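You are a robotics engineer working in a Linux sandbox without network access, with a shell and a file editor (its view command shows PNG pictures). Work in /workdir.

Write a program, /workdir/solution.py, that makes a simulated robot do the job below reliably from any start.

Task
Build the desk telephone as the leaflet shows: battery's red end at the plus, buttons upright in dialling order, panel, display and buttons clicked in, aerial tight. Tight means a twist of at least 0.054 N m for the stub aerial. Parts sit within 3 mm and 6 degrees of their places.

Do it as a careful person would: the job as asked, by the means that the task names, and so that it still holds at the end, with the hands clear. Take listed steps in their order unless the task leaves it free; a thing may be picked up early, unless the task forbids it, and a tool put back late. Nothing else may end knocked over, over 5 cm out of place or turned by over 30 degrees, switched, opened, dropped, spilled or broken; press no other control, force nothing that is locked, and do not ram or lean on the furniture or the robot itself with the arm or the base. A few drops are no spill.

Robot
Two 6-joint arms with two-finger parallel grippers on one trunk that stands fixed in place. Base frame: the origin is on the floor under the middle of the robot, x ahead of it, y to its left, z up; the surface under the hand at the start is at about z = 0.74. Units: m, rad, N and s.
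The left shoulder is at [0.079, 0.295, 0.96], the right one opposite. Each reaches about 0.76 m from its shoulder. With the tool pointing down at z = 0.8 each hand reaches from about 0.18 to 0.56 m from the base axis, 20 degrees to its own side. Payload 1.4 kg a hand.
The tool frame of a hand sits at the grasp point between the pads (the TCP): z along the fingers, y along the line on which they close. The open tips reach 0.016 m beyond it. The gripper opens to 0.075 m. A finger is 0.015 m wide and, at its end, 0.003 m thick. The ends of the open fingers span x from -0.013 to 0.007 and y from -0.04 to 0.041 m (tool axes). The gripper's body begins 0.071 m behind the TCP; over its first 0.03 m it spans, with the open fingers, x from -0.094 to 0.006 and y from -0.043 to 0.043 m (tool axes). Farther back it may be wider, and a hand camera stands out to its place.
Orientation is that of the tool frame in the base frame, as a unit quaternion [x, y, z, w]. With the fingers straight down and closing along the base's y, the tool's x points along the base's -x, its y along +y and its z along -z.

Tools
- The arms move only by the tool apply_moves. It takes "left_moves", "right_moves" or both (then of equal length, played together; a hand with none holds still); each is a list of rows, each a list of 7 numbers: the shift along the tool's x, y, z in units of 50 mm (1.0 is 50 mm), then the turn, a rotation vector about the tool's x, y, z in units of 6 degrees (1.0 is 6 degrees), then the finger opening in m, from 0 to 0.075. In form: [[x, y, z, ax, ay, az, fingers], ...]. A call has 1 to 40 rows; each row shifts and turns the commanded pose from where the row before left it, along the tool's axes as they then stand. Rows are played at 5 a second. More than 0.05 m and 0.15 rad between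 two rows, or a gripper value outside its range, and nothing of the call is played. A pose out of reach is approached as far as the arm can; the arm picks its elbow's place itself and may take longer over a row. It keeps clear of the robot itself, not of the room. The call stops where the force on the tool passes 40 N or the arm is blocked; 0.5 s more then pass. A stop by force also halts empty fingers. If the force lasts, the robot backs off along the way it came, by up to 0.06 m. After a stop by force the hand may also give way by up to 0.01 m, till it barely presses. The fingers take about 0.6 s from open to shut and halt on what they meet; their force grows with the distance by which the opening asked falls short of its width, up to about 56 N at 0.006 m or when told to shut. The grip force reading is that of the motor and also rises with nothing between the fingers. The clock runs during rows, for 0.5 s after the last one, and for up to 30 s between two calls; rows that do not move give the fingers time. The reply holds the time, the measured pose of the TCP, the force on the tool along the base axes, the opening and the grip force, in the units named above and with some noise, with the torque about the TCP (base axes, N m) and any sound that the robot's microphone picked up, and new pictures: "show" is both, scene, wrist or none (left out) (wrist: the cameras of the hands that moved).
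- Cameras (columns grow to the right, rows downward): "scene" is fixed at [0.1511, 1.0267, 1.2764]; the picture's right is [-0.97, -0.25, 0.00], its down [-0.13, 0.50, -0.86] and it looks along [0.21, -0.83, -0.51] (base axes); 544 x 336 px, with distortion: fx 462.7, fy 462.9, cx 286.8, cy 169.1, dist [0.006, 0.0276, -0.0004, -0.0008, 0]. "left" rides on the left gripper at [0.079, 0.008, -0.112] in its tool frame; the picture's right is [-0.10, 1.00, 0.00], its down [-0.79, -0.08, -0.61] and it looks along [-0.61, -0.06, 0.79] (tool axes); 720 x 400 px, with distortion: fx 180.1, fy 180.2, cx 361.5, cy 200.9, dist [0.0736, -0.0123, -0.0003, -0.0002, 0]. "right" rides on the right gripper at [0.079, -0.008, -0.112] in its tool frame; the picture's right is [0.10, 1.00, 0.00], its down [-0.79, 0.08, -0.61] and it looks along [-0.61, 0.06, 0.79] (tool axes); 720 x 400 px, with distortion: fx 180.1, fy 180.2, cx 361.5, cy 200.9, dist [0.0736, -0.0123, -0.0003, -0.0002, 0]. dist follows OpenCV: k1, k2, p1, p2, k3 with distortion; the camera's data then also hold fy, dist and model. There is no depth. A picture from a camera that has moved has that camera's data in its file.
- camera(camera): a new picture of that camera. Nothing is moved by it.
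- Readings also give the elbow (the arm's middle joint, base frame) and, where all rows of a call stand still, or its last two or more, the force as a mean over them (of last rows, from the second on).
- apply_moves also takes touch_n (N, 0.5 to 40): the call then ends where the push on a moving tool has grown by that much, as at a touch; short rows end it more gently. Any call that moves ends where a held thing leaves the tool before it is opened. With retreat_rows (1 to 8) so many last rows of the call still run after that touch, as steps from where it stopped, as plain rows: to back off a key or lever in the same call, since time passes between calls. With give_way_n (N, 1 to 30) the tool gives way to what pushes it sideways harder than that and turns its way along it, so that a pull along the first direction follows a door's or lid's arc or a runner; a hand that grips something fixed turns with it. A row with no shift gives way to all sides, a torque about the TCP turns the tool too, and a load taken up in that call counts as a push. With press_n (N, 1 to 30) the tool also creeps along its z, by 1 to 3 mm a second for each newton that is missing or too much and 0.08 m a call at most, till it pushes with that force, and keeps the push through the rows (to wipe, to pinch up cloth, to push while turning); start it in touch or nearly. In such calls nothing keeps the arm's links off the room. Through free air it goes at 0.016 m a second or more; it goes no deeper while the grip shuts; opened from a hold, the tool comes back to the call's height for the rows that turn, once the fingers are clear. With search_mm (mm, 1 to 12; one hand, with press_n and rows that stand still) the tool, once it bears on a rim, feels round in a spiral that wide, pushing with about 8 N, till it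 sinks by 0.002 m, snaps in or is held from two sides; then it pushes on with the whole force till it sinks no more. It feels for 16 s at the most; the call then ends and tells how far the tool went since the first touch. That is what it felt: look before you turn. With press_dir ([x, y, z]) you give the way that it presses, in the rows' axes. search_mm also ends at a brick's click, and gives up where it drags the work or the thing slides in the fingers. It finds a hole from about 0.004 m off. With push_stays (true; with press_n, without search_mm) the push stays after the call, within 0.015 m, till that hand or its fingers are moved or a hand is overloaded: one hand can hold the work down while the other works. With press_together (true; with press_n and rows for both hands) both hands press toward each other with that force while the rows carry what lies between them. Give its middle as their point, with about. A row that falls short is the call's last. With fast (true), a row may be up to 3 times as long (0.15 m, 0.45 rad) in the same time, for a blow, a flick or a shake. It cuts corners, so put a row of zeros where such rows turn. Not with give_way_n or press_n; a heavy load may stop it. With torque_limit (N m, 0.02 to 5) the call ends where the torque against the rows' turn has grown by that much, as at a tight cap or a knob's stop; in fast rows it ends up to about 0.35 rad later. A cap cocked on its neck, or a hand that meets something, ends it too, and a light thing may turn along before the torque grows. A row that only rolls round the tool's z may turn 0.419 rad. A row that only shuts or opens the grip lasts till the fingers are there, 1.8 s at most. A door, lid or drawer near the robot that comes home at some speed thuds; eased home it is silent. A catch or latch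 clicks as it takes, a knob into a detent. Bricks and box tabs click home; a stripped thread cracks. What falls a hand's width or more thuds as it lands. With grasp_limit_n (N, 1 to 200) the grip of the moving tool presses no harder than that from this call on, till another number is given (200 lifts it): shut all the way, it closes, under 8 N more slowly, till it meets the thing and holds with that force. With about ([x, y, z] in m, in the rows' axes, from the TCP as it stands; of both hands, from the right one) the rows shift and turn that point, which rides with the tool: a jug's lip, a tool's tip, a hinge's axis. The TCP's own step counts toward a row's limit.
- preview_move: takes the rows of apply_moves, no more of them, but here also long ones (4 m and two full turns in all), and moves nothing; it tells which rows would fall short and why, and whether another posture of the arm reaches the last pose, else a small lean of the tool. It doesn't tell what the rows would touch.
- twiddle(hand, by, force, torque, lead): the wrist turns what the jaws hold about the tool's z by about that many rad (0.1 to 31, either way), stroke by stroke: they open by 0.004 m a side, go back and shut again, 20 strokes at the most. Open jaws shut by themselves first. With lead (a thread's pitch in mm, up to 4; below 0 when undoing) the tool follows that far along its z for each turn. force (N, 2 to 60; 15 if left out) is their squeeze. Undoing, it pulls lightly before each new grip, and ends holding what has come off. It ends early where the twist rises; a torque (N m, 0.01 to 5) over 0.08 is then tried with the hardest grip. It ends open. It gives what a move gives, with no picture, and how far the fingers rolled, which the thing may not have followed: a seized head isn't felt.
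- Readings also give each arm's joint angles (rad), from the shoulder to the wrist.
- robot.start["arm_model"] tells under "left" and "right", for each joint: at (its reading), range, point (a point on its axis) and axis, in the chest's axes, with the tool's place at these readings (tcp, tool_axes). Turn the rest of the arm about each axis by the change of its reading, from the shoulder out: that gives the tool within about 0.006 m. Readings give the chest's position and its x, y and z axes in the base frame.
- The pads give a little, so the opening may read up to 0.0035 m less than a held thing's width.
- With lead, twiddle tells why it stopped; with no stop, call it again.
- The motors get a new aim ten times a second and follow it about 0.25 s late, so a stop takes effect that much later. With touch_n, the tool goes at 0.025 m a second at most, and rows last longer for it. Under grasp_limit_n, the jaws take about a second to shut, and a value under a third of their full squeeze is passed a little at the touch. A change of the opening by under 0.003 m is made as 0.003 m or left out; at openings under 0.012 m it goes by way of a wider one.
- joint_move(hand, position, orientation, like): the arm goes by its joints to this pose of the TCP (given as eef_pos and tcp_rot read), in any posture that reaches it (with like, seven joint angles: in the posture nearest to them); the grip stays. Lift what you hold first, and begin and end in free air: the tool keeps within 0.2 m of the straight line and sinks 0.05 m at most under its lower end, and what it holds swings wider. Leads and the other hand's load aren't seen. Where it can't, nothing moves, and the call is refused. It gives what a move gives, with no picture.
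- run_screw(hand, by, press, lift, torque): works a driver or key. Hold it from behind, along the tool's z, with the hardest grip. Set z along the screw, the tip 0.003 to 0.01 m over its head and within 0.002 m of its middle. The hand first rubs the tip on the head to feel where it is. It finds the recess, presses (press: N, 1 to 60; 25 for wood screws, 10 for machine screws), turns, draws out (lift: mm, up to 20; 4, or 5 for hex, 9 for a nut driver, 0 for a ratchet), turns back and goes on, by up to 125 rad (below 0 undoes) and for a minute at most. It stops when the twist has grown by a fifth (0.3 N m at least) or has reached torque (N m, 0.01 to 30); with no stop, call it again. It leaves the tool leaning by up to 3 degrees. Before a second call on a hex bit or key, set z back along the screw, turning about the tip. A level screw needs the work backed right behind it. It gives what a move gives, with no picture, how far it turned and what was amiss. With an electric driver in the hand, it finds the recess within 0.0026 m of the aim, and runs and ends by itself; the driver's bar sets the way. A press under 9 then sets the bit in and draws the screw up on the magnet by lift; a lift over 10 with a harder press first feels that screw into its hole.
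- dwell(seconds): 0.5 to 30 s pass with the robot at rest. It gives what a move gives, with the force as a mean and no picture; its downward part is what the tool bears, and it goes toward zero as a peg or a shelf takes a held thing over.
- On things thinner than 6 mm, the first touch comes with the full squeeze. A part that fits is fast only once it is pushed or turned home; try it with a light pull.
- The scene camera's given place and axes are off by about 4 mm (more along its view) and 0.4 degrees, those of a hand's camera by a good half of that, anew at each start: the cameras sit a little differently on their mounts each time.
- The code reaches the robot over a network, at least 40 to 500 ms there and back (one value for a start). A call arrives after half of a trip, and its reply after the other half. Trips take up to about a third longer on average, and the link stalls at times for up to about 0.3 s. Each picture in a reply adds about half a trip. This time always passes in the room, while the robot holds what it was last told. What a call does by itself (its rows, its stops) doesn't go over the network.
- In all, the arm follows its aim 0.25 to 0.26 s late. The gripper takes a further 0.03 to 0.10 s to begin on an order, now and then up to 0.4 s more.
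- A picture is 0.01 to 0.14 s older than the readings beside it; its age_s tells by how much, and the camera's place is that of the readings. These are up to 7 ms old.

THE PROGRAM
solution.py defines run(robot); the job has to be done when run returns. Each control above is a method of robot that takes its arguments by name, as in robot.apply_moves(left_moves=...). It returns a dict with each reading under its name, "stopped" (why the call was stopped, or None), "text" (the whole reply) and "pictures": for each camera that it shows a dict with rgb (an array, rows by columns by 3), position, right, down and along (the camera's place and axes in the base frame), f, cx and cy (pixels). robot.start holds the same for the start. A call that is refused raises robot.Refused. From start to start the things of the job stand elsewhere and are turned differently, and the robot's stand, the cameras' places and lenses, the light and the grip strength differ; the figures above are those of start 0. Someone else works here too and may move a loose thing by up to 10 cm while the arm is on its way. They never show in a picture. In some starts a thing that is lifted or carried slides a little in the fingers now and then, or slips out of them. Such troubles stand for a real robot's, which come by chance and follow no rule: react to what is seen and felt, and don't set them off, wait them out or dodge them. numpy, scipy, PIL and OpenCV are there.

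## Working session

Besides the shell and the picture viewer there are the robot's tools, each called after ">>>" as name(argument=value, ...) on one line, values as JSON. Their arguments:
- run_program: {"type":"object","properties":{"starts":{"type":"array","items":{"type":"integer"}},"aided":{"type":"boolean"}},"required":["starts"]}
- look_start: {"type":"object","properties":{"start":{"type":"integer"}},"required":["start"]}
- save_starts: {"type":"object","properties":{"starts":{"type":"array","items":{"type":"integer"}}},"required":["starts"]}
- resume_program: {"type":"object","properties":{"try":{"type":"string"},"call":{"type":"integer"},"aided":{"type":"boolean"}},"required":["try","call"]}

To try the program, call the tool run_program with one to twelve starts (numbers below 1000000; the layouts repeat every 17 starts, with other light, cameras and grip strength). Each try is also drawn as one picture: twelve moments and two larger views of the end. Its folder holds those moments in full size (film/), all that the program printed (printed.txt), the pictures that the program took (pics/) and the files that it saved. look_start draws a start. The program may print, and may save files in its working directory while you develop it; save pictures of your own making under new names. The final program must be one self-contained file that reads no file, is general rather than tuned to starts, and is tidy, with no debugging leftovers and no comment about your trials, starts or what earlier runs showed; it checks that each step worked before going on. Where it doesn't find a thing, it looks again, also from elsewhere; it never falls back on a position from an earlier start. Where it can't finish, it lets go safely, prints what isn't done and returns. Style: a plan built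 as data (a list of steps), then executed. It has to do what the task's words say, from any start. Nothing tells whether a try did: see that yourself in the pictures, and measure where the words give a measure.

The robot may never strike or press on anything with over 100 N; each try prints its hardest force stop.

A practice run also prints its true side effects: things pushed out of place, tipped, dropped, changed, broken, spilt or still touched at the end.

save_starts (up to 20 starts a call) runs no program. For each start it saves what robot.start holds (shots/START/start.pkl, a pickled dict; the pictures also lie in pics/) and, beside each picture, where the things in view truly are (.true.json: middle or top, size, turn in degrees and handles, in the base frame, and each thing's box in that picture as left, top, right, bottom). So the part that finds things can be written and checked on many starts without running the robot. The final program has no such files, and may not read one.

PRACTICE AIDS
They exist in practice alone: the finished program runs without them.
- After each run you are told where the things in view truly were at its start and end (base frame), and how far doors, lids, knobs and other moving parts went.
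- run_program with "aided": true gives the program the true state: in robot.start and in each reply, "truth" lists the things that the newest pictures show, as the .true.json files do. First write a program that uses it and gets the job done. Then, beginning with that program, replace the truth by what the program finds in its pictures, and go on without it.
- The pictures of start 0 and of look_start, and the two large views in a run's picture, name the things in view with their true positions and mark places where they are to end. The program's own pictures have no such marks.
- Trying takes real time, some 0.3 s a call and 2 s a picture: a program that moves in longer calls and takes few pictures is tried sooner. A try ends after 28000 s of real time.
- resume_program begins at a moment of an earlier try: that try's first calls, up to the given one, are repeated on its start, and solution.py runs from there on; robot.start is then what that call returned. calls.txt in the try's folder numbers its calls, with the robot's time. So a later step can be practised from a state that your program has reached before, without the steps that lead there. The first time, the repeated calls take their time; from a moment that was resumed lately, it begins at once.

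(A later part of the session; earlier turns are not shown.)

```bash
cd /workdir; ls; wc -l src/* dev/*; cat dev/mk.sh; cat src/a_geo.py src/b_shape.py src/c_chain.py
```

```text
__pycache__
dev
pics
runs
shots
solution.py
src
start0
tools_truth.py
    84 src/a_geo.py
   129 src/b_shape.py
    71 src/c_chain.py
   250 src/d_view.py
    53 src/e_hand.py
    99 src/f_calib.py
   201 src/g_parts.py
   107 src/h_arm.py
    53 src/i_room.py
   215 src/j_world.py
   129 src/k_find.py
    96 src/l_route.py
   132 src/m_skills.py
    28 src/n_survey.py
    57 dev/ba.py
    76 dev/ba0.py
    17 dev/calls.py
    35 dev/data.py
    19 dev/ex1.py
    18 dev/ex10.py
    40 dev/ex11.py
     6 dev/ex12.py
    31 dev/ex2.py
    28 dev/ex3.py
    32 dev/ex4.py
    57 dev/ex5.py
    28 dev/ex6.py
    62 dev/ex7.py
    43 dev/ex8.py
    16 dev/ex9.py
    27 dev/exlib.py
    23 dev/harness.py
    30 dev/kin0.py
     8 dev/known0.py
    44 dev/lib0.py
    10 dev/load.py
     4 dev/mk.sh
    75 dev/models.py
    19 dev/pv.py
    21 dev/replay.py
    14 dev/sheet.py
    30 dev/snap.py
    18 dev/t_find.py
    31 dev/track.py
     6 dev/v5.py
    69 dev/vis0.py
    26 dev/xarm.py
  2667 total
#!/bin/bash
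cd /workdir; cat src/*.py > solution.py
if [ -n "$1" ]; then echo >> solution.py; cat "$@" dev/harness.py >> solution.py; fi
python -m py_compile solution.py
import collections
import copy
import functools
import itertools
import re

import cv2
import numpy as np
from scipy import fft
from scipy.linalg import block_diag
from scipy.ndimage import minimum
from scipy.optimize import linear_sum_assignment
from scipy.spatial import ConvexHull
from scipy.spatial.transform import Rotation

MM = 0.001
DEG = np.pi / 180
UP = np.array([0.0, 0.0, 1.0])


# ---------------------------------------------------------------- poses (4 x 4 matrices)

def unit(v):
    return v / (np.linalg.norm(v, axis=-1, keepdims=True) + 1e-12)


def rotation(vector):
    return cv2.Rodrigues(np.asarray(vector, float))[0]


def rotvec(matrix):
    return Rotation.from_matrix(matrix[:3, :3]).as_rotvec()


def pose(position=(0, 0, 0), turn=None):
    T = np.eye(4)
    T[:3, 3] = position
    if turn is not None:
        T[:3, :3] = turn
    return T


def shift(x=0.0, y=0.0, z=0.0):
    return pose((x, y, z))


def spin(axis, degrees):
    return pose(turn=rotation(np.eye(3)["xyz".index(axis)] * degrees * DEG))


def flat_pose(x, y, z, yaw):
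    return shift(x, y, z) @ spin("z", yaw)


def inverse(T):
    return pose(-T[:3, :3].T @ T[:3, 3], T[:3, :3].T)


def apply(T, points):
    return np.asarray(points, float) @ T[:3, :3].T + T[:3, 3]


def nudge(T, d):
    """T shifted by d[:3] and turned by d[3:] about its own origin, both in the outer axes."""
    return pose(T[:3, 3] + d[:3], rotation(d[3:]) @ T[:3, :3])


def gap(A, B):
    """The nudge that takes B to A."""
    return np.r_[A[:3, 3] - B[:3, 3], rotvec(A[:3, :3] @ B[:3, :3].T)]


def yaw_of(T):
    return np.degrees(np.arctan2(T[1, 0], T[0, 0]))


def wrap(degrees, period=360.0):
    return (degrees + period / 2) % period - period / 2


def angle_between(a, b):
    return np.degrees(np.arccos(np.clip(np.dot(unit(a), unit(b)), -1, 1)))


# ---------------------------------------------------------------- shapes (built in mm, kept in m)

SHARP, HOLLOW, ROUND, LINE = 0, 1, 2, 3


class Shape:
    """A thing as the edges that a camera sees on it and the convex solids that hide what is behind."""

    def __init__(self, spacing=3.0):
        self.spacing = spacing
        self.rows = []
        self.solids = []
        self.corners = []

    def edge(self, a, b, normal_a, normal_b, kind=SHARP, weight=1.0):
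        a, b = np.array(a, float), np.array(b, float)
        length = np.linalg.norm(b - a)
        count = max(1, int(round(length / self.spacing)))
        margin = min(1.0, 0.25 * length) / length
        for f in margin + (1 - 2 * margin) * (np.arange(count) + 0.5) / count:
            self.rows.append(np.r_[(a + f * (b - a)) * MM, unit(b - a), unit(np.array(normal_a, float)),
                                   unit(np.array(normal_b, float)), kind, weight])

    def solid(self, points, edges=True, smooth=0.0, foot=1.0, weight=1.0):
        """A convex solid. Creases under `smooth` degrees show only in outline; `foot` weighs the lowest edges."""
        points = np.array(points, float)
        hull = ConvexHull(points)
        planes = np.unique(np.round(hull.equations, 5), axis=0)
        self.solids.append(planes * [1, 1, 1, MM])
        self.corners.append(points[hull.vertices] * MM)
        if not edges:
            return
        lowest = points[:, 2].min() + 1e-6
        for i, (face, neighbours) in enumerate(zip(hull.simplices, hull.neighbors)):
            for k, j in enumerate(neighbours):
                crease = angle_between(hull.equations[i, :3], hull.equations[j, :3])
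                a, b = points[np.delete(face, k)]
                share = weight * (foot if max(a[2], b[2]) < lowest else 1.0)
                if j > i and crease > 0.5 and share > 0:
                    self.edge(a, b, hull.equations[i, :3], hull.equations[j, :3],
                              ROUND if crease < smooth else SHARP, share)

    def box(self, x0, x1, y0, y1, z0, z1, **style):
        self.solid(list(itertools.product((x0, x1), (y0, y1), (z0, z1))), **style)

    def lathe(self, x, y, profile, sides=16, **style):
        self.solid([(*p, z) for r, z in profile for p in circle(x, y, r, sides)], smooth=400 / sides, **style)

    def rounded(self, x0, x1, y0, y1, z0, z1, r, **style):
        turns = np.radians([0, 30, 60, 90])
        ball = [(np.cos(a) * np.cos(b), np.sin(a) * np.cos(b), np.sin(b)) for a in turns for b in turns]
        points = [(x + sx * r * u, y + sy * r * v, z + sz * r * w) for u, v, w in ball
                  for x, sx in ((x0 + r, -1), (x1 - r, 1)) for y, sy in ((y0 + r, -1), (y1 - r, 1))
                  for z, sz in ((z0 + r, -1), (z1 - r, 1))]
        self.solid(np.unique(np.round(points, 6), axis=0), smooth=60, **style)

    def loop(self, outline, z, before, after, kind=SHARP, weight=1.0):
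        """Edges round an outline; the two faces' normals are given as (outward, upward)."""
        for a, b in zip(outline, np.roll(outline, -1, axis=0)):
            out = unit(np.array([b[1] - a[1], a[0] - b[0], 0.0]))
            self.edge((*a, z), (*b, z), before[0] * out + before[1] * UP, after[0] * out + after[1] * UP,
                      kind, weight)

    def mark(self, outline, z, weight=1.0):
        self.loop(outline, z, (0, 1), (0, 1), weight=weight)

    def pocket(self, x, y, width, length, top, chamfer, weight=1.0):
        self.loop(rectangle(x, y, width + 2 * chamfer, length + 2 * chamfer), top, (0, 1), (-1, 1), weight=weight)
        self.loop(rectangle(x, y, width, length), top - chamfer, (-1, 1), (-1, 1), weight=weight)

    def ring(self, x, y, width, length, wall, z0, z1):
        """Four walls round a hollow of that width and length; they hide things but bring no edges."""
        for side in (-1, 1):
            self.box(x + side * width / 2, x + side * (width / 2 + wall), y - length / 2 - wall,
                     y + length / 2 + wall, z0, z1, edges=False)
            self.box(x - width / 2, x + width / 2, y + side * length / 2, y + side * (length / 2 + wall), z0, z1,
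                     edges=False)

    def joined(self, other, T):
        """This shape with another one fixed to it at T."""
        both, turn = Shape(self.spacing), T[:3, :3].T
        rows = np.array(other.rows)
        both.rows = self.rows + list(np.c_[apply(T, rows[:, :3]), rows[:, 3:12] @ block_diag(turn, turn, turn),
                                           rows[:, 12], rows[:, 13] * other.spacing / self.spacing])
        both.solids = self.solids + [planes @ inverse(T) for planes in other.solids]
        both.corners = self.corners + [apply(T, corners) for corners in other.corners]
        return both.done()

    def done(self):
        rows = np.array(self.rows).reshape(-1, 14)
        self.points, self.tangents, self.normal_a, self.normal_b = (rows[:, i:i + 3] for i in (0, 3, 6, 9))
        self.kind, self.weight = rows[:, 12], rows[:, 13]
        self.hull = np.vstack(self.corners)
        self.low, self.high = self.hull.min(0), self.hull.max(0)
        self.middle, self.radius = (self.low + self.high) / 2, np.linalg.norm(self.high - self.low) / 2
        return self

    def facing(self, eye):
        """Which edge points face an eye that is given in the shape's own frame."""
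        sight = unit(eye - self.points)
        a, b = (sight * self.normal_a).sum(1), (sight * self.normal_b).sum(1)
        return np.select([self.kind == SHARP, self.kind == ROUND],
                         [np.maximum(a, b) > 0.03, a * b < 0], np.minimum(a, b) > 0.03)

    def hides(self, eye, points, grow=-0.15 * MM):
        """Which of the points lie behind the shape for that eye."""
        hidden = np.zeros(len(points), bool)
        near = np.linalg.norm(np.cross(unit(points - eye), self.middle - eye), axis=1) < self.radius + grow
        for planes in self.solids if near.any() else ():
            at_eye = (planes[:, :3] @ eye + planes[:, 3] - grow)[:, None]
            at_point = planes[:, :3] @ points[near].T + planes[:, 3:] - grow
            crossing = at_eye / (at_eye - at_point + 1e-15)
            enter = np.where(at_eye > 0, np.where(at_point < 0, crossing, 2.0), 0.0).max(0)
            leave = np.where((at_eye <= 0) & (at_point > 0), crossing, 1.0).min(0)
            hidden[near] |= enter < leave
        return hidden

    def distance(self, points):
        """Roughly how far each point (of an array of any layout) lies outside the shape."""
        return np.min([(points @ planes[:, :3].T + planes[:, 3]).max(-1) for planes in self.solids], axis=0)


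def rectangle(x, y, width, length):
    return np.array([(-1, -1), (1, -1), (1, 1), (-1, 1)]) * [width / 2, length / 2] + [x, y]


def circle(x, y, radius, sides=16):
    turns = (np.arange(sides) + 0.5) * 2 * np.pi / sides
    return np.c_[x + radius * np.cos(turns), y + radius * np.sin(turns)]


# ---------------------------------------------------------------- the arm's kinematics

JOINTS = [0, 1, 3, 4, 5, 6]


def turns_about(axis, point, angles):
    """The poses that turn by each of the angles about a line."""
    K = np.cross(np.eye(3), axis)
    angles = np.asarray(angles)[..., None, None]
    T = np.zeros(angles.shape[:-2] + (4, 4))
    T[..., :3, :3] = np.eye(3) + np.sin(angles) * K + (1 - np.cos(angles)) * (K @ K)
    T[..., :3, 3] = point - T[..., :3, :3] @ point
    T[..., 3, 3] = 1
    return T


class Chain:
    """A swivel, three parallel hinges and a wrist of two joints, laid out at the posture `home`."""

    home = np.array([0, 0, 0, 0, np.pi / 2, 0])

    def __init__(self, model, chest):
        self.low, self.high = np.array(model["range"])[JOINTS].T
        points = apply(chest, np.array(model["point"])[JOINTS])
        axes = unit(np.array(model["axis"])[JOINTS] @ chest[:3, :3].T)
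        tool = chest @ pose(model["tcp"], Rotation.from_matrix(np.array(model["tool_axes"]).T).as_matrix())
        for j, change in enumerate(self.home - np.array(model["at"])[JOINTS]):
            T = turns_about(axes[j], points[j], change)
            points[j:], axes[j:], tool = apply(T, points[j:]), axes[j:] @ T[:3, :3].T, T @ tool
        self.points, self.axes, self.tool = points, axes, tool
        self.wrist = points[5] + axes[5] * (axes[5] @ (points[4] - points[5]))

    def links(self, q):
        """How each link has moved from home, for one posture or many."""
        frames = [np.eye(4)]
        for j in range(6):
            frames.append(frames[-1] @ turns_about(self.axes[j], self.points[j], q[..., j] - self.home[j]))
        return frames

    def forward(self, q):
        return self.links(q)[-1] @ self.tool

    def solve(self, T):
        """Joint angles for tool poses, and how far (rad) they are from the nearest limit: below 0 out of reach."""
        def planar(v):
            return v[..., 0] + 1j * v[..., 2]

        moved = T @ inverse(self.tool)
        wrist = moved[..., :3, :3] @ self.wrist + moved[..., :3, 3] - self.points[0]
        azimuth = np.arctan2(wrist[..., 1], wrist[..., 0])
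        turn = turns_about(UP, np.zeros(3), -azimuth)[..., :3, :3] @ moved[..., :3, :3]
        pointing = turn @ self.axes[5]
        side = np.cross(self.axes[4], self.axes[5])
        lean = np.angle(planar(self.axes[5]) / planar(pointing))
        shoulder, elbow, hinge = planar(self.points[1:4])
        upper, fore = elbow - shoulder, hinge - elbow
        span = (np.hypot(wrist[..., 0], wrist[..., 1]) + 1j * wrist[..., 2] + planar(self.points[0]) - shoulder
                - (planar(self.wrist) - hinge) * np.exp(-1j * lean))
        cosine = (abs(span) ** 2 - abs(upper) ** 2 - abs(fore) ** 2) / (2 * abs(upper) * abs(fore))
        bend = np.arccos(np.clip(cosine, -1, 1))
        q3 = np.angle(fore / upper) + bend
        q2 = np.angle((upper + fore * np.exp(-1j * q3)) / span)
        across = np.einsum("...ji,...j->...i", turn, turns_about(self.axes[1], np.zeros(3), lean)[..., :3, :3]
                           @ self.axes[4])
        q = np.stack([azimuth * self.axes[0, 2], q2, q3, wrap(lean - q2 - q3, 2 * np.pi),
                      np.pi / 2 + np.arcsin(np.clip(pointing[..., 1] * side[1], -1, 1)),
                      np.arctan2(across @ side, across @ self.axes[4])], axis=-1)
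        room = np.minimum(q - self.low, self.high - q).min(-1)
        return q, np.minimum(room, np.where(cosine < 1, 0.5 * bend - 0.15, -0.15 - (cosine - 1)))
```

```bash
cd /workdir; cat src/d_view.py src/e_hand.py src/f_calib.py
```

```text
# ---------------------------------------------------------------- pictures and fitting shapes to them

Profiles = collections.namedtuple("Profiles", "points share rate place strength contrast")
PALE, DARK, GREEN, RED, OTHER = range(5)


def ramp(values, low, high):
    return np.clip((values - low) / (high - low), 0, 1)


def spread(along, about):
    """A pose's covariance from its deviations in mm and degrees (one figure or three each)."""
    return np.diag(np.r_[np.ones(3) * along * MM, np.ones(3) * about * DEG] ** 2)


def lever(origin, point):
    """Turns a nudge about `origin` into the same motion as a nudge about `point`."""
    A = np.eye(6)
    A[:3, 3:] = -np.cross(np.eye(3), point[:3, 3] - origin[:3, 3])
    return A


class Body:
    """A shape at a believed pose. Without a `doubt` (covariance) a fit leaves it where it is."""

    def __init__(self, shape, T, doubt=None):
        self.shape, self.T, self.doubt = shape, T, doubt

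    @property
    def middle(self):
        return apply(self.T, self.shape.middle)


class View:
    """A picture with its lens and its camera's believed pose."""

    def __init__(self, picture):
        self.rgb = picture["rgb"]
        self.focal = np.array([picture["f"], picture.get("fy", picture["f"])])
        self.centre = np.array([picture["cx"], picture["cy"]])
        self.lens = np.array(picture.get("dist", np.zeros(5)), float)
        axes = Rotation.from_matrix(np.array([picture["right"], picture["down"], picture["along"]]).T)
        self.read = self.T = pose(picture["position"], axes.as_matrix())
        self.doubt = self.mat_tone = None
        self.blocked = np.zeros(self.rgb.shape[:2], np.uint8)
        self.blockers = []

    def smooth(self):
        return cv2.GaussianBlur(self.rgb.astype(np.float32), (0, 0), 0.6)

    def blue(self):
        red, green, blue = cv2.split(cv2.GaussianBlur(self.smooth, (0, 0), 1.0))
        return cv2.morphologyEx(np.minimum(blue - red, 3 * (blue - green)) / (blue + red + 20), cv2.MORPH_CLOSE,
                                np.ones((5, 5)))

    def tones(self):
        return np.log(self.smooth + 8)

    def tints(self, tones):
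        """How far tones are pale, dark, green, red and anything but the mat's blue (along the last axis)."""
        red, green, blue = np.moveaxis(tones - self.mat_tone, -1, 0)
        greenness, light = green - (red + blue) / 2, (red + green + blue) / 3
        is_green, is_red = ramp(greenness, 0.1, 0.2), ramp(-greenness, 0.2, 0.35)
        other = np.maximum(ramp(red - blue, 0.12, 0.35), is_green)
        plain = other * (1 - is_green) * (1 - is_red)
        return np.stack([plain * ramp(light, -0.05, 0.25), plain * ramp(-light, -0.15, 0.1), is_green, is_red, other], -1)

    def from_hand(self, mount):
        """The same picture in the tool's frame, with nothing counted as hidden."""
        view = copy.copy(self)
        view.T, view.doubt, view.blocked, view.blockers = mount, None, np.zeros_like(self.blocked), []
        return view

    def project(self, points):
        local = (points - self.T[:3, 3]) @ self.T[:3, :3]
        depth = np.maximum(local[..., 2], 1e-3)
        x, y = local[..., 0] / depth, local[..., 1] / depth
        k1, k2, p1, p2, k3 = self.lens
        r2 = np.minimum(x * x + y * y, 6.0)
        scale = 1 + r2 * (k1 + r2 * (k2 + r2 * k3))
        u = x * scale + 2 * p1 * np.clip(x * y, -6, 6) + p2 * (r2 + 2 * np.minimum(x * x, 6))
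        v = y * scale + 2 * p2 * np.clip(x * y, -6, 6) + p1 * (r2 + 2 * np.minimum(y * y, 6))
        return np.stack([u, v], -1) * self.focal + self.centre

    def rays(self, pixels):
        K = np.array([[self.focal[0], 0, self.centre[0]], [0, self.focal[1], self.centre[1]], [0, 0, 1]])
        flat = cv2.undistortPointsIter(np.array(pixels, float).reshape(-1, 1, 2), K, self.lens, None, None,
                                       (cv2.TERM_CRITERIA_COUNT, 20, 0))[:, 0]
        return unit(np.c_[flat, np.ones(len(flat))]) @ self.T[:3, :3].T

    def shows(self, points):
        """Which points lie in the picture and are not behind the gripper."""
        u, v = np.moveaxis(self.project(points), -1, 0)
        rows, columns = self.blocked.shape
        inside = (u > 4) & (v > 4) & (u < columns - 5) & (v < rows - 5)
        return inside & (self.blocked[(v * inside).astype(int), (u * inside).astype(int)] == 0)

    def hidden(self, points, but=()):
        hidden = np.zeros(len(points), bool)
        for body in self.blockers:
            if not any(body is other for other in but):
                back = inverse(body.T)
                hidden |= body.shape.hides(apply(back, self.T[:3, 3]), apply(back, points), 0.3 * MM)
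        return hidden

    def sample(self, points, image=None):
        pixels = self.project(points).astype(np.float32)
        return cv2.remap(self.smooth if image is None else image, pixels, None, cv2.INTER_CUBIC,
                         borderMode=cv2.BORDER_REPLICATE)

    def seen(self, body, but=()):
        """The indices of a body's edge points that should show."""
        shape = body.shape
        eye = apply(inverse(body.T), self.T[:3, 3])
        index = np.flatnonzero(shape.facing(eye))
        index = index[self.shows(apply(body.T, shape.points[index]))]
        index = index[~shape.hides(eye, shape.points[index])]
        return index[~self.hidden(apply(body.T, shape.points[index]), (body, *but))]

    def profiles(self, body, index, reach, image=None):
        """Looks across a body's edges, `reach` pixels to either side, in half pixels."""
        points = apply(body.T, body.shape.points[index])
        pixels = self.project(points)
        rates = np.stack([self.project(points + 1e-5 * axis) - pixels for axis in np.eye(3)], -1) / 1e-5
        along = np.einsum("nij,nj->ni", rates, body.shape.tangents[index] @ body.T[:3, :3].T)
        density = np.minimum(1.0, np.linalg.norm(along, axis=1) * body.shape.spacing * MM / 2.5)
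        along = unit(along)
        across = along[:, ::-1] * [-1, 1]
        offsets = np.arange(-np.ceil(reach) - 2.5, np.ceil(reach) + 2.6, 0.5)
        spots = pixels[:, None] + offsets[:, None] * across[:, None]
        profile = sum(cv2.remap(self.smooth if image is None else image, (spots + k * along[:, None]).astype(np.float32),
                                None, cv2.INTER_CUBIC, borderMode=cv2.BORDER_REPLICATE) for k in (-1, 0, 1)) / 3
        profile = profile.reshape(len(points), len(offsets), -1)
        step = np.linalg.norm(profile[:, 5:-3] - profile[:, 3:-5], axis=2)
        light = profile.mean(2)
        ridge = 2 * light[:, 4:-4] - light[:, :-8] - light[:, 8:]
        is_line = body.shape.kind[index, None] == LINE
        response = np.where(is_line, ridge, step)
        before, here, after = response[:, :-2], response[:, 1:-1], response[:, 2:]
        contrast = np.where(is_line, light[:, 5:-5] - np.maximum(light[:, 1:-9], light[:, 9:-1]), here)
        contrast = np.maximum(contrast, 0) / (4 + 0.05 * np.abs(light[:, 5:-5]))
        strength = ((here > before) & (here >= after)) * contrast ** 2 / (1 + contrast ** 2)
        place = offsets[5:-5] + np.clip(0.25 * (before - after) / np.minimum(before - 2 * here + after, -1e-6), -.25, .25)
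        return Profiles(points, density * body.shape.weight[index], np.einsum("ni,nij->nj", across, rates), place,
                        strength, contrast)

    def edges(self, body, index, width, image=None):
        """For edge points: the points, the pixels to the likeliest edge across them, its strength, their shares
        and the pixels across per metre."""
        found = self.profiles(body, index, 2 * width, image)
        best = np.arange(len(index)), (found.strength * (1 + 0.15 * np.log1p(found.contrast))
                                       * np.exp(-0.5 * (found.place / width) ** 2)).argmax(1)
        return found.points, found.place[best], found.strength[best], found.share, found.rate


def agreement(views, body, changes, reach):
    """How much of a body's edges lies on the pictures' edges after each of many nudges about its middle, of up to
    `reach` mm, and how much edge there was to see."""
    scores, amount = np.zeros(len(changes)), 1e-6
    for view in views:
        index = view.seen(body)
        if len(index):
            found = view.profiles(body, index, 2 * reach + 2)
            soft = np.pad(found.strength, ((0, 0), (3, 3)))
            soft = np.max([np.roll(soft, k, axis=1) * np.exp(-0.2 * k * k) for k in range(-2, 3)], axis=0)
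            moves = np.c_[found.rate, np.cross(found.points - body.middle, found.rate)] @ changes.T
            columns = np.clip(np.rint(2 * moves) + soft.shape[1] // 2, 0, soft.shape[1] - 1).astype(int)
            scores, amount = scores + found.share @ np.take_along_axis(soft, columns, 1), amount + found.share.sum()
    return scores, amount


def snap(views, body, reach):
    """The level nudge, up to `reach` mm, that lays most of a body's edges on the pictures' edges.

    Also returns by how much that raises their share, and how much edge there was to see.
    """
    steps = np.arange(-reach, reach + 1) * MM
    changes = grid(steps, steps, [0], [0], [0], steps[1:-1] / body.shape.radius)
    scores, amount = agreement(views, body, changes, reach)
    distances = np.hypot(np.linalg.norm(changes[:, :2], axis=1), changes[:, 5] * body.shape.radius)
    best = np.argmax(scores / amount - 8 * distances)
    change = lever(pose(body.middle), body.T) @ changes[best]
    return change, (scores[best] - scores[distances < 1.1 * MM].max()) / amount, amount


def adjust(views, bodies, widths, channel=None, believed=None):
    """Moves the doubtful ones among views and bodies till the bodies' edges lie on the pictures' edges.

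    Each of them gets `sure`, the covariance that is left. Returns, for each body, the share of its
    edges that the pictures bear out and how much edge there was to see.
    """
    free = [item for item in (*views, *bodies) if item.doubt is not None]
    slots = {id(item): slice(6 * k, 6 * k + 6) for k, item in enumerate(free)}
    believed = [(believed or {}).get(item, item.T) for item in free]
    prior = block_diag(*[np.linalg.inv(item.doubt) for item in free]) if free else np.zeros((0, 0))
    information, visible = prior, {}
    for round_, width in enumerate(widths):
        rows, offsets, weights, shares, owners = [np.zeros((0, len(prior)))], [[]], [[]], [[]], [[]]
        for view, (k, body) in itertools.product(views, enumerate(bodies)):
            if round_ % 3 == 0:
                visible[id(view), k] = view.seen(body)
            if len(visible[id(view), k]):
                points, offset, strength, share, rate = view.edges(body, visible[id(view), k], width,
                                                                   channel and channel(view))
                row = np.zeros((len(points), len(prior)))
                for item, sign in ((view, -1), (body, 1)):
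                    if item.doubt is not None:
                        row[:, slots[id(item)]] = sign * np.c_[rate, np.cross(points - item.T[:3, 3], rate)]
                for gathered, new in zip((rows, offsets, weights, shares, owners),
                                         (row, offset, strength * share, share, np.full(len(points), k))):
                    gathered.append(new)
        rows, offsets, weights, shares, owners = map(np.concatenate, (rows, offsets, weights, shares, owners))
        pull = prior @ np.concatenate([[]] + [gap(T, item.T) for T, item in zip(believed, free)])
        step = np.zeros(len(prior))
        for tolerance in (1.0, 0.7, 0.5, 0.5):
            trust = weights / (1 + ((offsets - rows @ step) / (tolerance * width)) ** 2) ** 2 / (0.5 * width) ** 2
            information = prior + rows.T @ (rows * trust[:, None])
            step = np.linalg.solve(information, pull + rows.T @ (trust * offsets))
        for item in free:
            item.T = nudge(item.T, step[slots[id(item)]])
    covariance = np.linalg.inv(information)
    for item in free:
        item.sure = covariance[slots[id(item)], slots[id(item)]]
    borne = weights * np.exp(-0.5 * ((offsets - rows @ step) / 0.6) ** 2)
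    amounts = np.bincount(owners.astype(int), shares, len(bodies))
    return np.bincount(owners.astype(int), borne, len(bodies)) / (amounts + 1e-6), amounts


def overlap(view, mat, changes):
    """The one among several nudges of the camera that lays the mat's outline best over the blue in the picture."""
    v, u = np.mgrid[3:view.rgb.shape[0]:7, 3:view.rgb.shape[1]:7].reshape(2, -1)
    v, u = v[view.blocked[v, u] == 0], u[view.blocked[v, u] == 0]
    blue = view.blue[v, u]
    vote = np.clip(blue / np.percentile(blue, 97) * 3 - 1.8, -0.6, 0.6)
    rays, scores = view.rays(np.c_[u, v]), []
    for change in changes:
        turned = rays @ rotation(change[3:]).T
        eye = view.T[:3, 3] + change[:3] - mat.T[:3, 3]
        hits = eye[:2] + turned[:, :2] * (eye[2] / np.maximum(-turned[:, 2:], 1e-3))
        scores.append(vote[(np.abs(hits) < mat.shape.high[:2]).all(1)].sum())
    return changes[np.argmax(scores)]


def grid(*axes):
    return np.array(list(itertools.product(*axes)), float)


# ---------------------------------------------------------------- the gripper (tool axes)

OPEN = 0.075
TIP = 0.015


@functools.lru_cache(maxsize=None)
def gripper(opening_mm):
    shape = Shape(2.0)
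    sections = [(15, -6.5, 3.0), (-1, -20, 5.5), (-30, -46, 13), (-58, -92, 22)]
    for side in (-1, 1):
        def at(x, thickness, z):
            return x, side * (opening_mm / 2 + thickness), z

        for pair in zip(sections, sections[1:]):
            shape.solid([at(x, t, z) for z, back, thickness in pair for x in (back, 6.5) for t in (0, thickness)],
                        edges=False)
        front, inward = (1, 0, 0), (0, -side, 0)
        shape.edge(at(6.4, 3.15, 13.5), at(6.4, 5.36, 0), front, front)
        shape.edge(at(6.4, 5.36, -1), at(6.4, 9.72, -19), front, front)
        shape.edge(at(6.4, 0.15, 15), at(6.4, 3.15, 15), front, front, weight=3)
        shape.edge(at(5.4, 0.15, 15), at(-4.1, 0.15, 15), inward, inward)
        shape.edge(at(-8.6, 0.15, 12), at(-31, 0.87, -15), inward, inward)
    reach = max(44, opening_mm / 2 + 23)
    shape.box(-94, 7, -reach, reach, -72, -57, edges=False)
    shape.box(-94, 4, -46, 46, -95, -72, edges=False)
    shape.box(-76, -12, -32, 32, -150, -95, edges=False)
    return shape.done()


@functools.lru_cache(maxsize=None)
def hand_points(opening_mm):
    """Points on the fingers, and points on the rest of the hand (tool axes)."""
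    fingers = [(x, side * (opening_mm / 2 + share * np.interp(-z, [-15, 1, 30, 58], [3.2, 5.5, 13, 22])), z)
               for z in (15, 11, 7, 2, -4, -11, -19, -28, -38, -48) for side in (-1, 1) for share in (0.3, 1)
               for x in np.linspace(-6.3 - 0.86 * (15 - z), 6.4, 4)]
    reach = max(46, opening_mm / 2 + 23)
    body = np.vstack([grid(np.linspace(-94, 7, 6), np.linspace(-reach, reach, 6), [-57]),
                      grid([-94, 7], np.linspace(-reach, reach, 4), [-75, -95]),
                      grid([65, 85, 105], [-28, -9, 9, 28], [-98]), grid([105], [-28, 0, 28], [-118, -138])])
    return np.array(fingers) * MM, body * MM


def gripper_mask(view, tool, opening):
    """Where the hand's camera sees its own gripper."""
    mask = np.zeros_like(view.blocked)
    for corners in gripper(round(opening / MM)).corners:
        between = (corners[:, None] + corners).reshape(-1, 3) / 2
        cv2.fillConvexPoly(mask, cv2.convexHull(view.project(apply(tool, between)).round().astype(np.int32)), 1)
    mask[:5] = 1
    return cv2.dilate(mask, np.ones((5, 5), np.uint8))


# ---------------------------------------------------------------- where an arm truly is

class Calibration:
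    """Learns from located pictures how an arm's true pose departs from its readings.

    Every link may sit a little askew and every joint gives under the weight beyond it. What is left
    over in the last picture is taken to hold for postures near that picture's.
    """

    noise = spread(0.6, 0.12)

    def __init__(self, chain):
        self.chain = chain
        self.pivots = np.vstack([chain.points, chain.tool[:3, 3]])
        links = [spread(15, 1.0)] + [spread(1.5, 0.25) for _ in range(5)] + [spread(4, 0.5)]
        for link, axis in zip(links, chain.axes):
            link[3:, 3:] += np.outer(axis, axis) * (2.5 * DEG) ** 2
        self.prior = block_diag(*links, np.diag(np.full(6, 0.02 ** 2)))
        self.values, self.covariance = np.zeros(len(self.prior)), self.prior
        self.sightings = []
        self.left_over = np.zeros(6), self.noise, chain.home

    def model(self, q, derive=True):
        """The tool's poses for the postures q (n by 6), and their derivatives by the values."""
        chain = self.chain
        frames = np.array(chain.links(q)[1:])
        places = np.einsum("jnab,jb->jna", frames[..., :3, :3], chain.points) + frames[..., :3, 3]
        axes = np.einsum("jnab,jb->jna", frames[..., :3, :3], chain.axes)
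        hand = frames[5, :, :3, :3] @ (chain.wrist + chain.tool[:3, 3]) / 2 + frames[5, :, :3, 3]
        loads = np.array([sum(np.einsum("na,na->n", np.cross(mass - places[j], -UP), axes[j])
                              for mass in (places[2], places[3], hand)[np.clip(j - 1, 0, 2):]) for j in range(6)])
        F, stages = np.tile(np.eye(4), (len(q), 1, 1)), []
        for j, (pivot, error) in enumerate(zip(self.pivots, self.values[:42].reshape(7, 6))):
            stages.append((F[:, :3, :3], F[:, :3, :3] @ (pivot + error[:3]) + F[:, :3, 3]))
            F = F @ pose(pivot + error[:3], rotation(error[3:])) @ shift(*-pivot)
            if j < 6:
                F = F @ turns_about(chain.axes[j], pivot, q[:, j] - chain.home[j] + self.values[42 + j] * loads[j])
        T = F @ chain.tool
        if not derive:
            return T
        J = np.zeros((len(q), 6, len(self.values)))
        for j, (turn, place) in enumerate(stages):
            J[:, :3, 6 * j:6 * j + 3] = J[:, 3:, 6 * j + 3:6 * j + 6] = turn
            J[:, :3, 6 * j + 3:6 * j + 6] = np.cross(turn, (T[:, :3, 3] - place)[:, :, None], axis=1)
            if j < 6:
                J[:, :, 42 + j] = J[:, :, 6 * j + 3:6 * j + 6] @ chain.axes[j] * loads[j][:, None]
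        return T, J

    def truth(self, read):
        """The true pose of the tool for a pose that is read, and its covariance."""
        q = self.chain.solve(read)[0]
        T, J = (item[0] for item in self.model(q[None]))
        rest, doubt, posture = self.left_over
        near = np.exp(-np.linalg.norm(q - posture) / 0.5)
        return nudge(T, near * rest), J @ self.covariance @ J.T + near ** 2 * doubt + (1.1 - near ** 2) * self.noise

    def reading(self, T):
        """The pose that is read when the tool truly is at T."""
        read = T
        for _ in range(4):
            read = read @ inverse(self.truth(read)[0]) @ T
        return read

    def postures(self, T):
        """Roughly the joint angles that take the tool to many true poses, and their room as in Chain.solve."""
        q, room = self.chain.solve(T)
        near = room > -0.35
        if near.any():
            read = self.chain.forward(q[near]) @ np.linalg.inv(self.model(q[near], False)) @ T[near]
            q[near], room[near] = self.chain.solve(read)
        return q, room

    def move_tool(self, change):
        """Takes in that the tool lies elsewhere on the hand than the sightings so far assumed."""
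        self.sightings = [(q, T @ change, weight) for q, T, weight in self.sightings]
        self.fit()

    def learn(self, read, T, information):
        """Takes in that the tool was seen at T, as surely as the information matrix says."""
        weight = np.linalg.solve(np.eye(6) + information @ self.noise, information)
        self.sightings.append((self.chain.solve(read)[0], T, (weight + weight.T) / 2))
        self.fit()

    def fit(self):
        postures, seen, weights = map(np.array, zip(*self.sightings))
        stiffness = np.linalg.inv(self.prior)
        for step in range(4):
            poses, J = self.model(postures)
            errors = np.c_[seen[:, :3, 3] - poses[:, :3, 3],
                           Rotation.from_matrix(seen[:, :3, :3] @ poses[:, :3, :3].transpose(0, 2, 1)).as_rotvec()]
            misfit = np.einsum("na,nab,nb->n", errors, weights, errors)
            trusted = J.transpose(0, 2, 1) @ (weights / (1 + (step > 0) * misfit / 25)[:, None, None])
            if step < 3:
                self.covariance = np.linalg.inv(stiffness + (trusted @ J).sum(0))
                self.values += self.covariance @ (np.einsum("nka,na->k", trusted, errors) - stiffness @ self.values)
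        gain = self.noise @ weights[-1]
        self.left_over = gain @ errors[-1], self.noise - gain @ self.noise, postures[-1]
```

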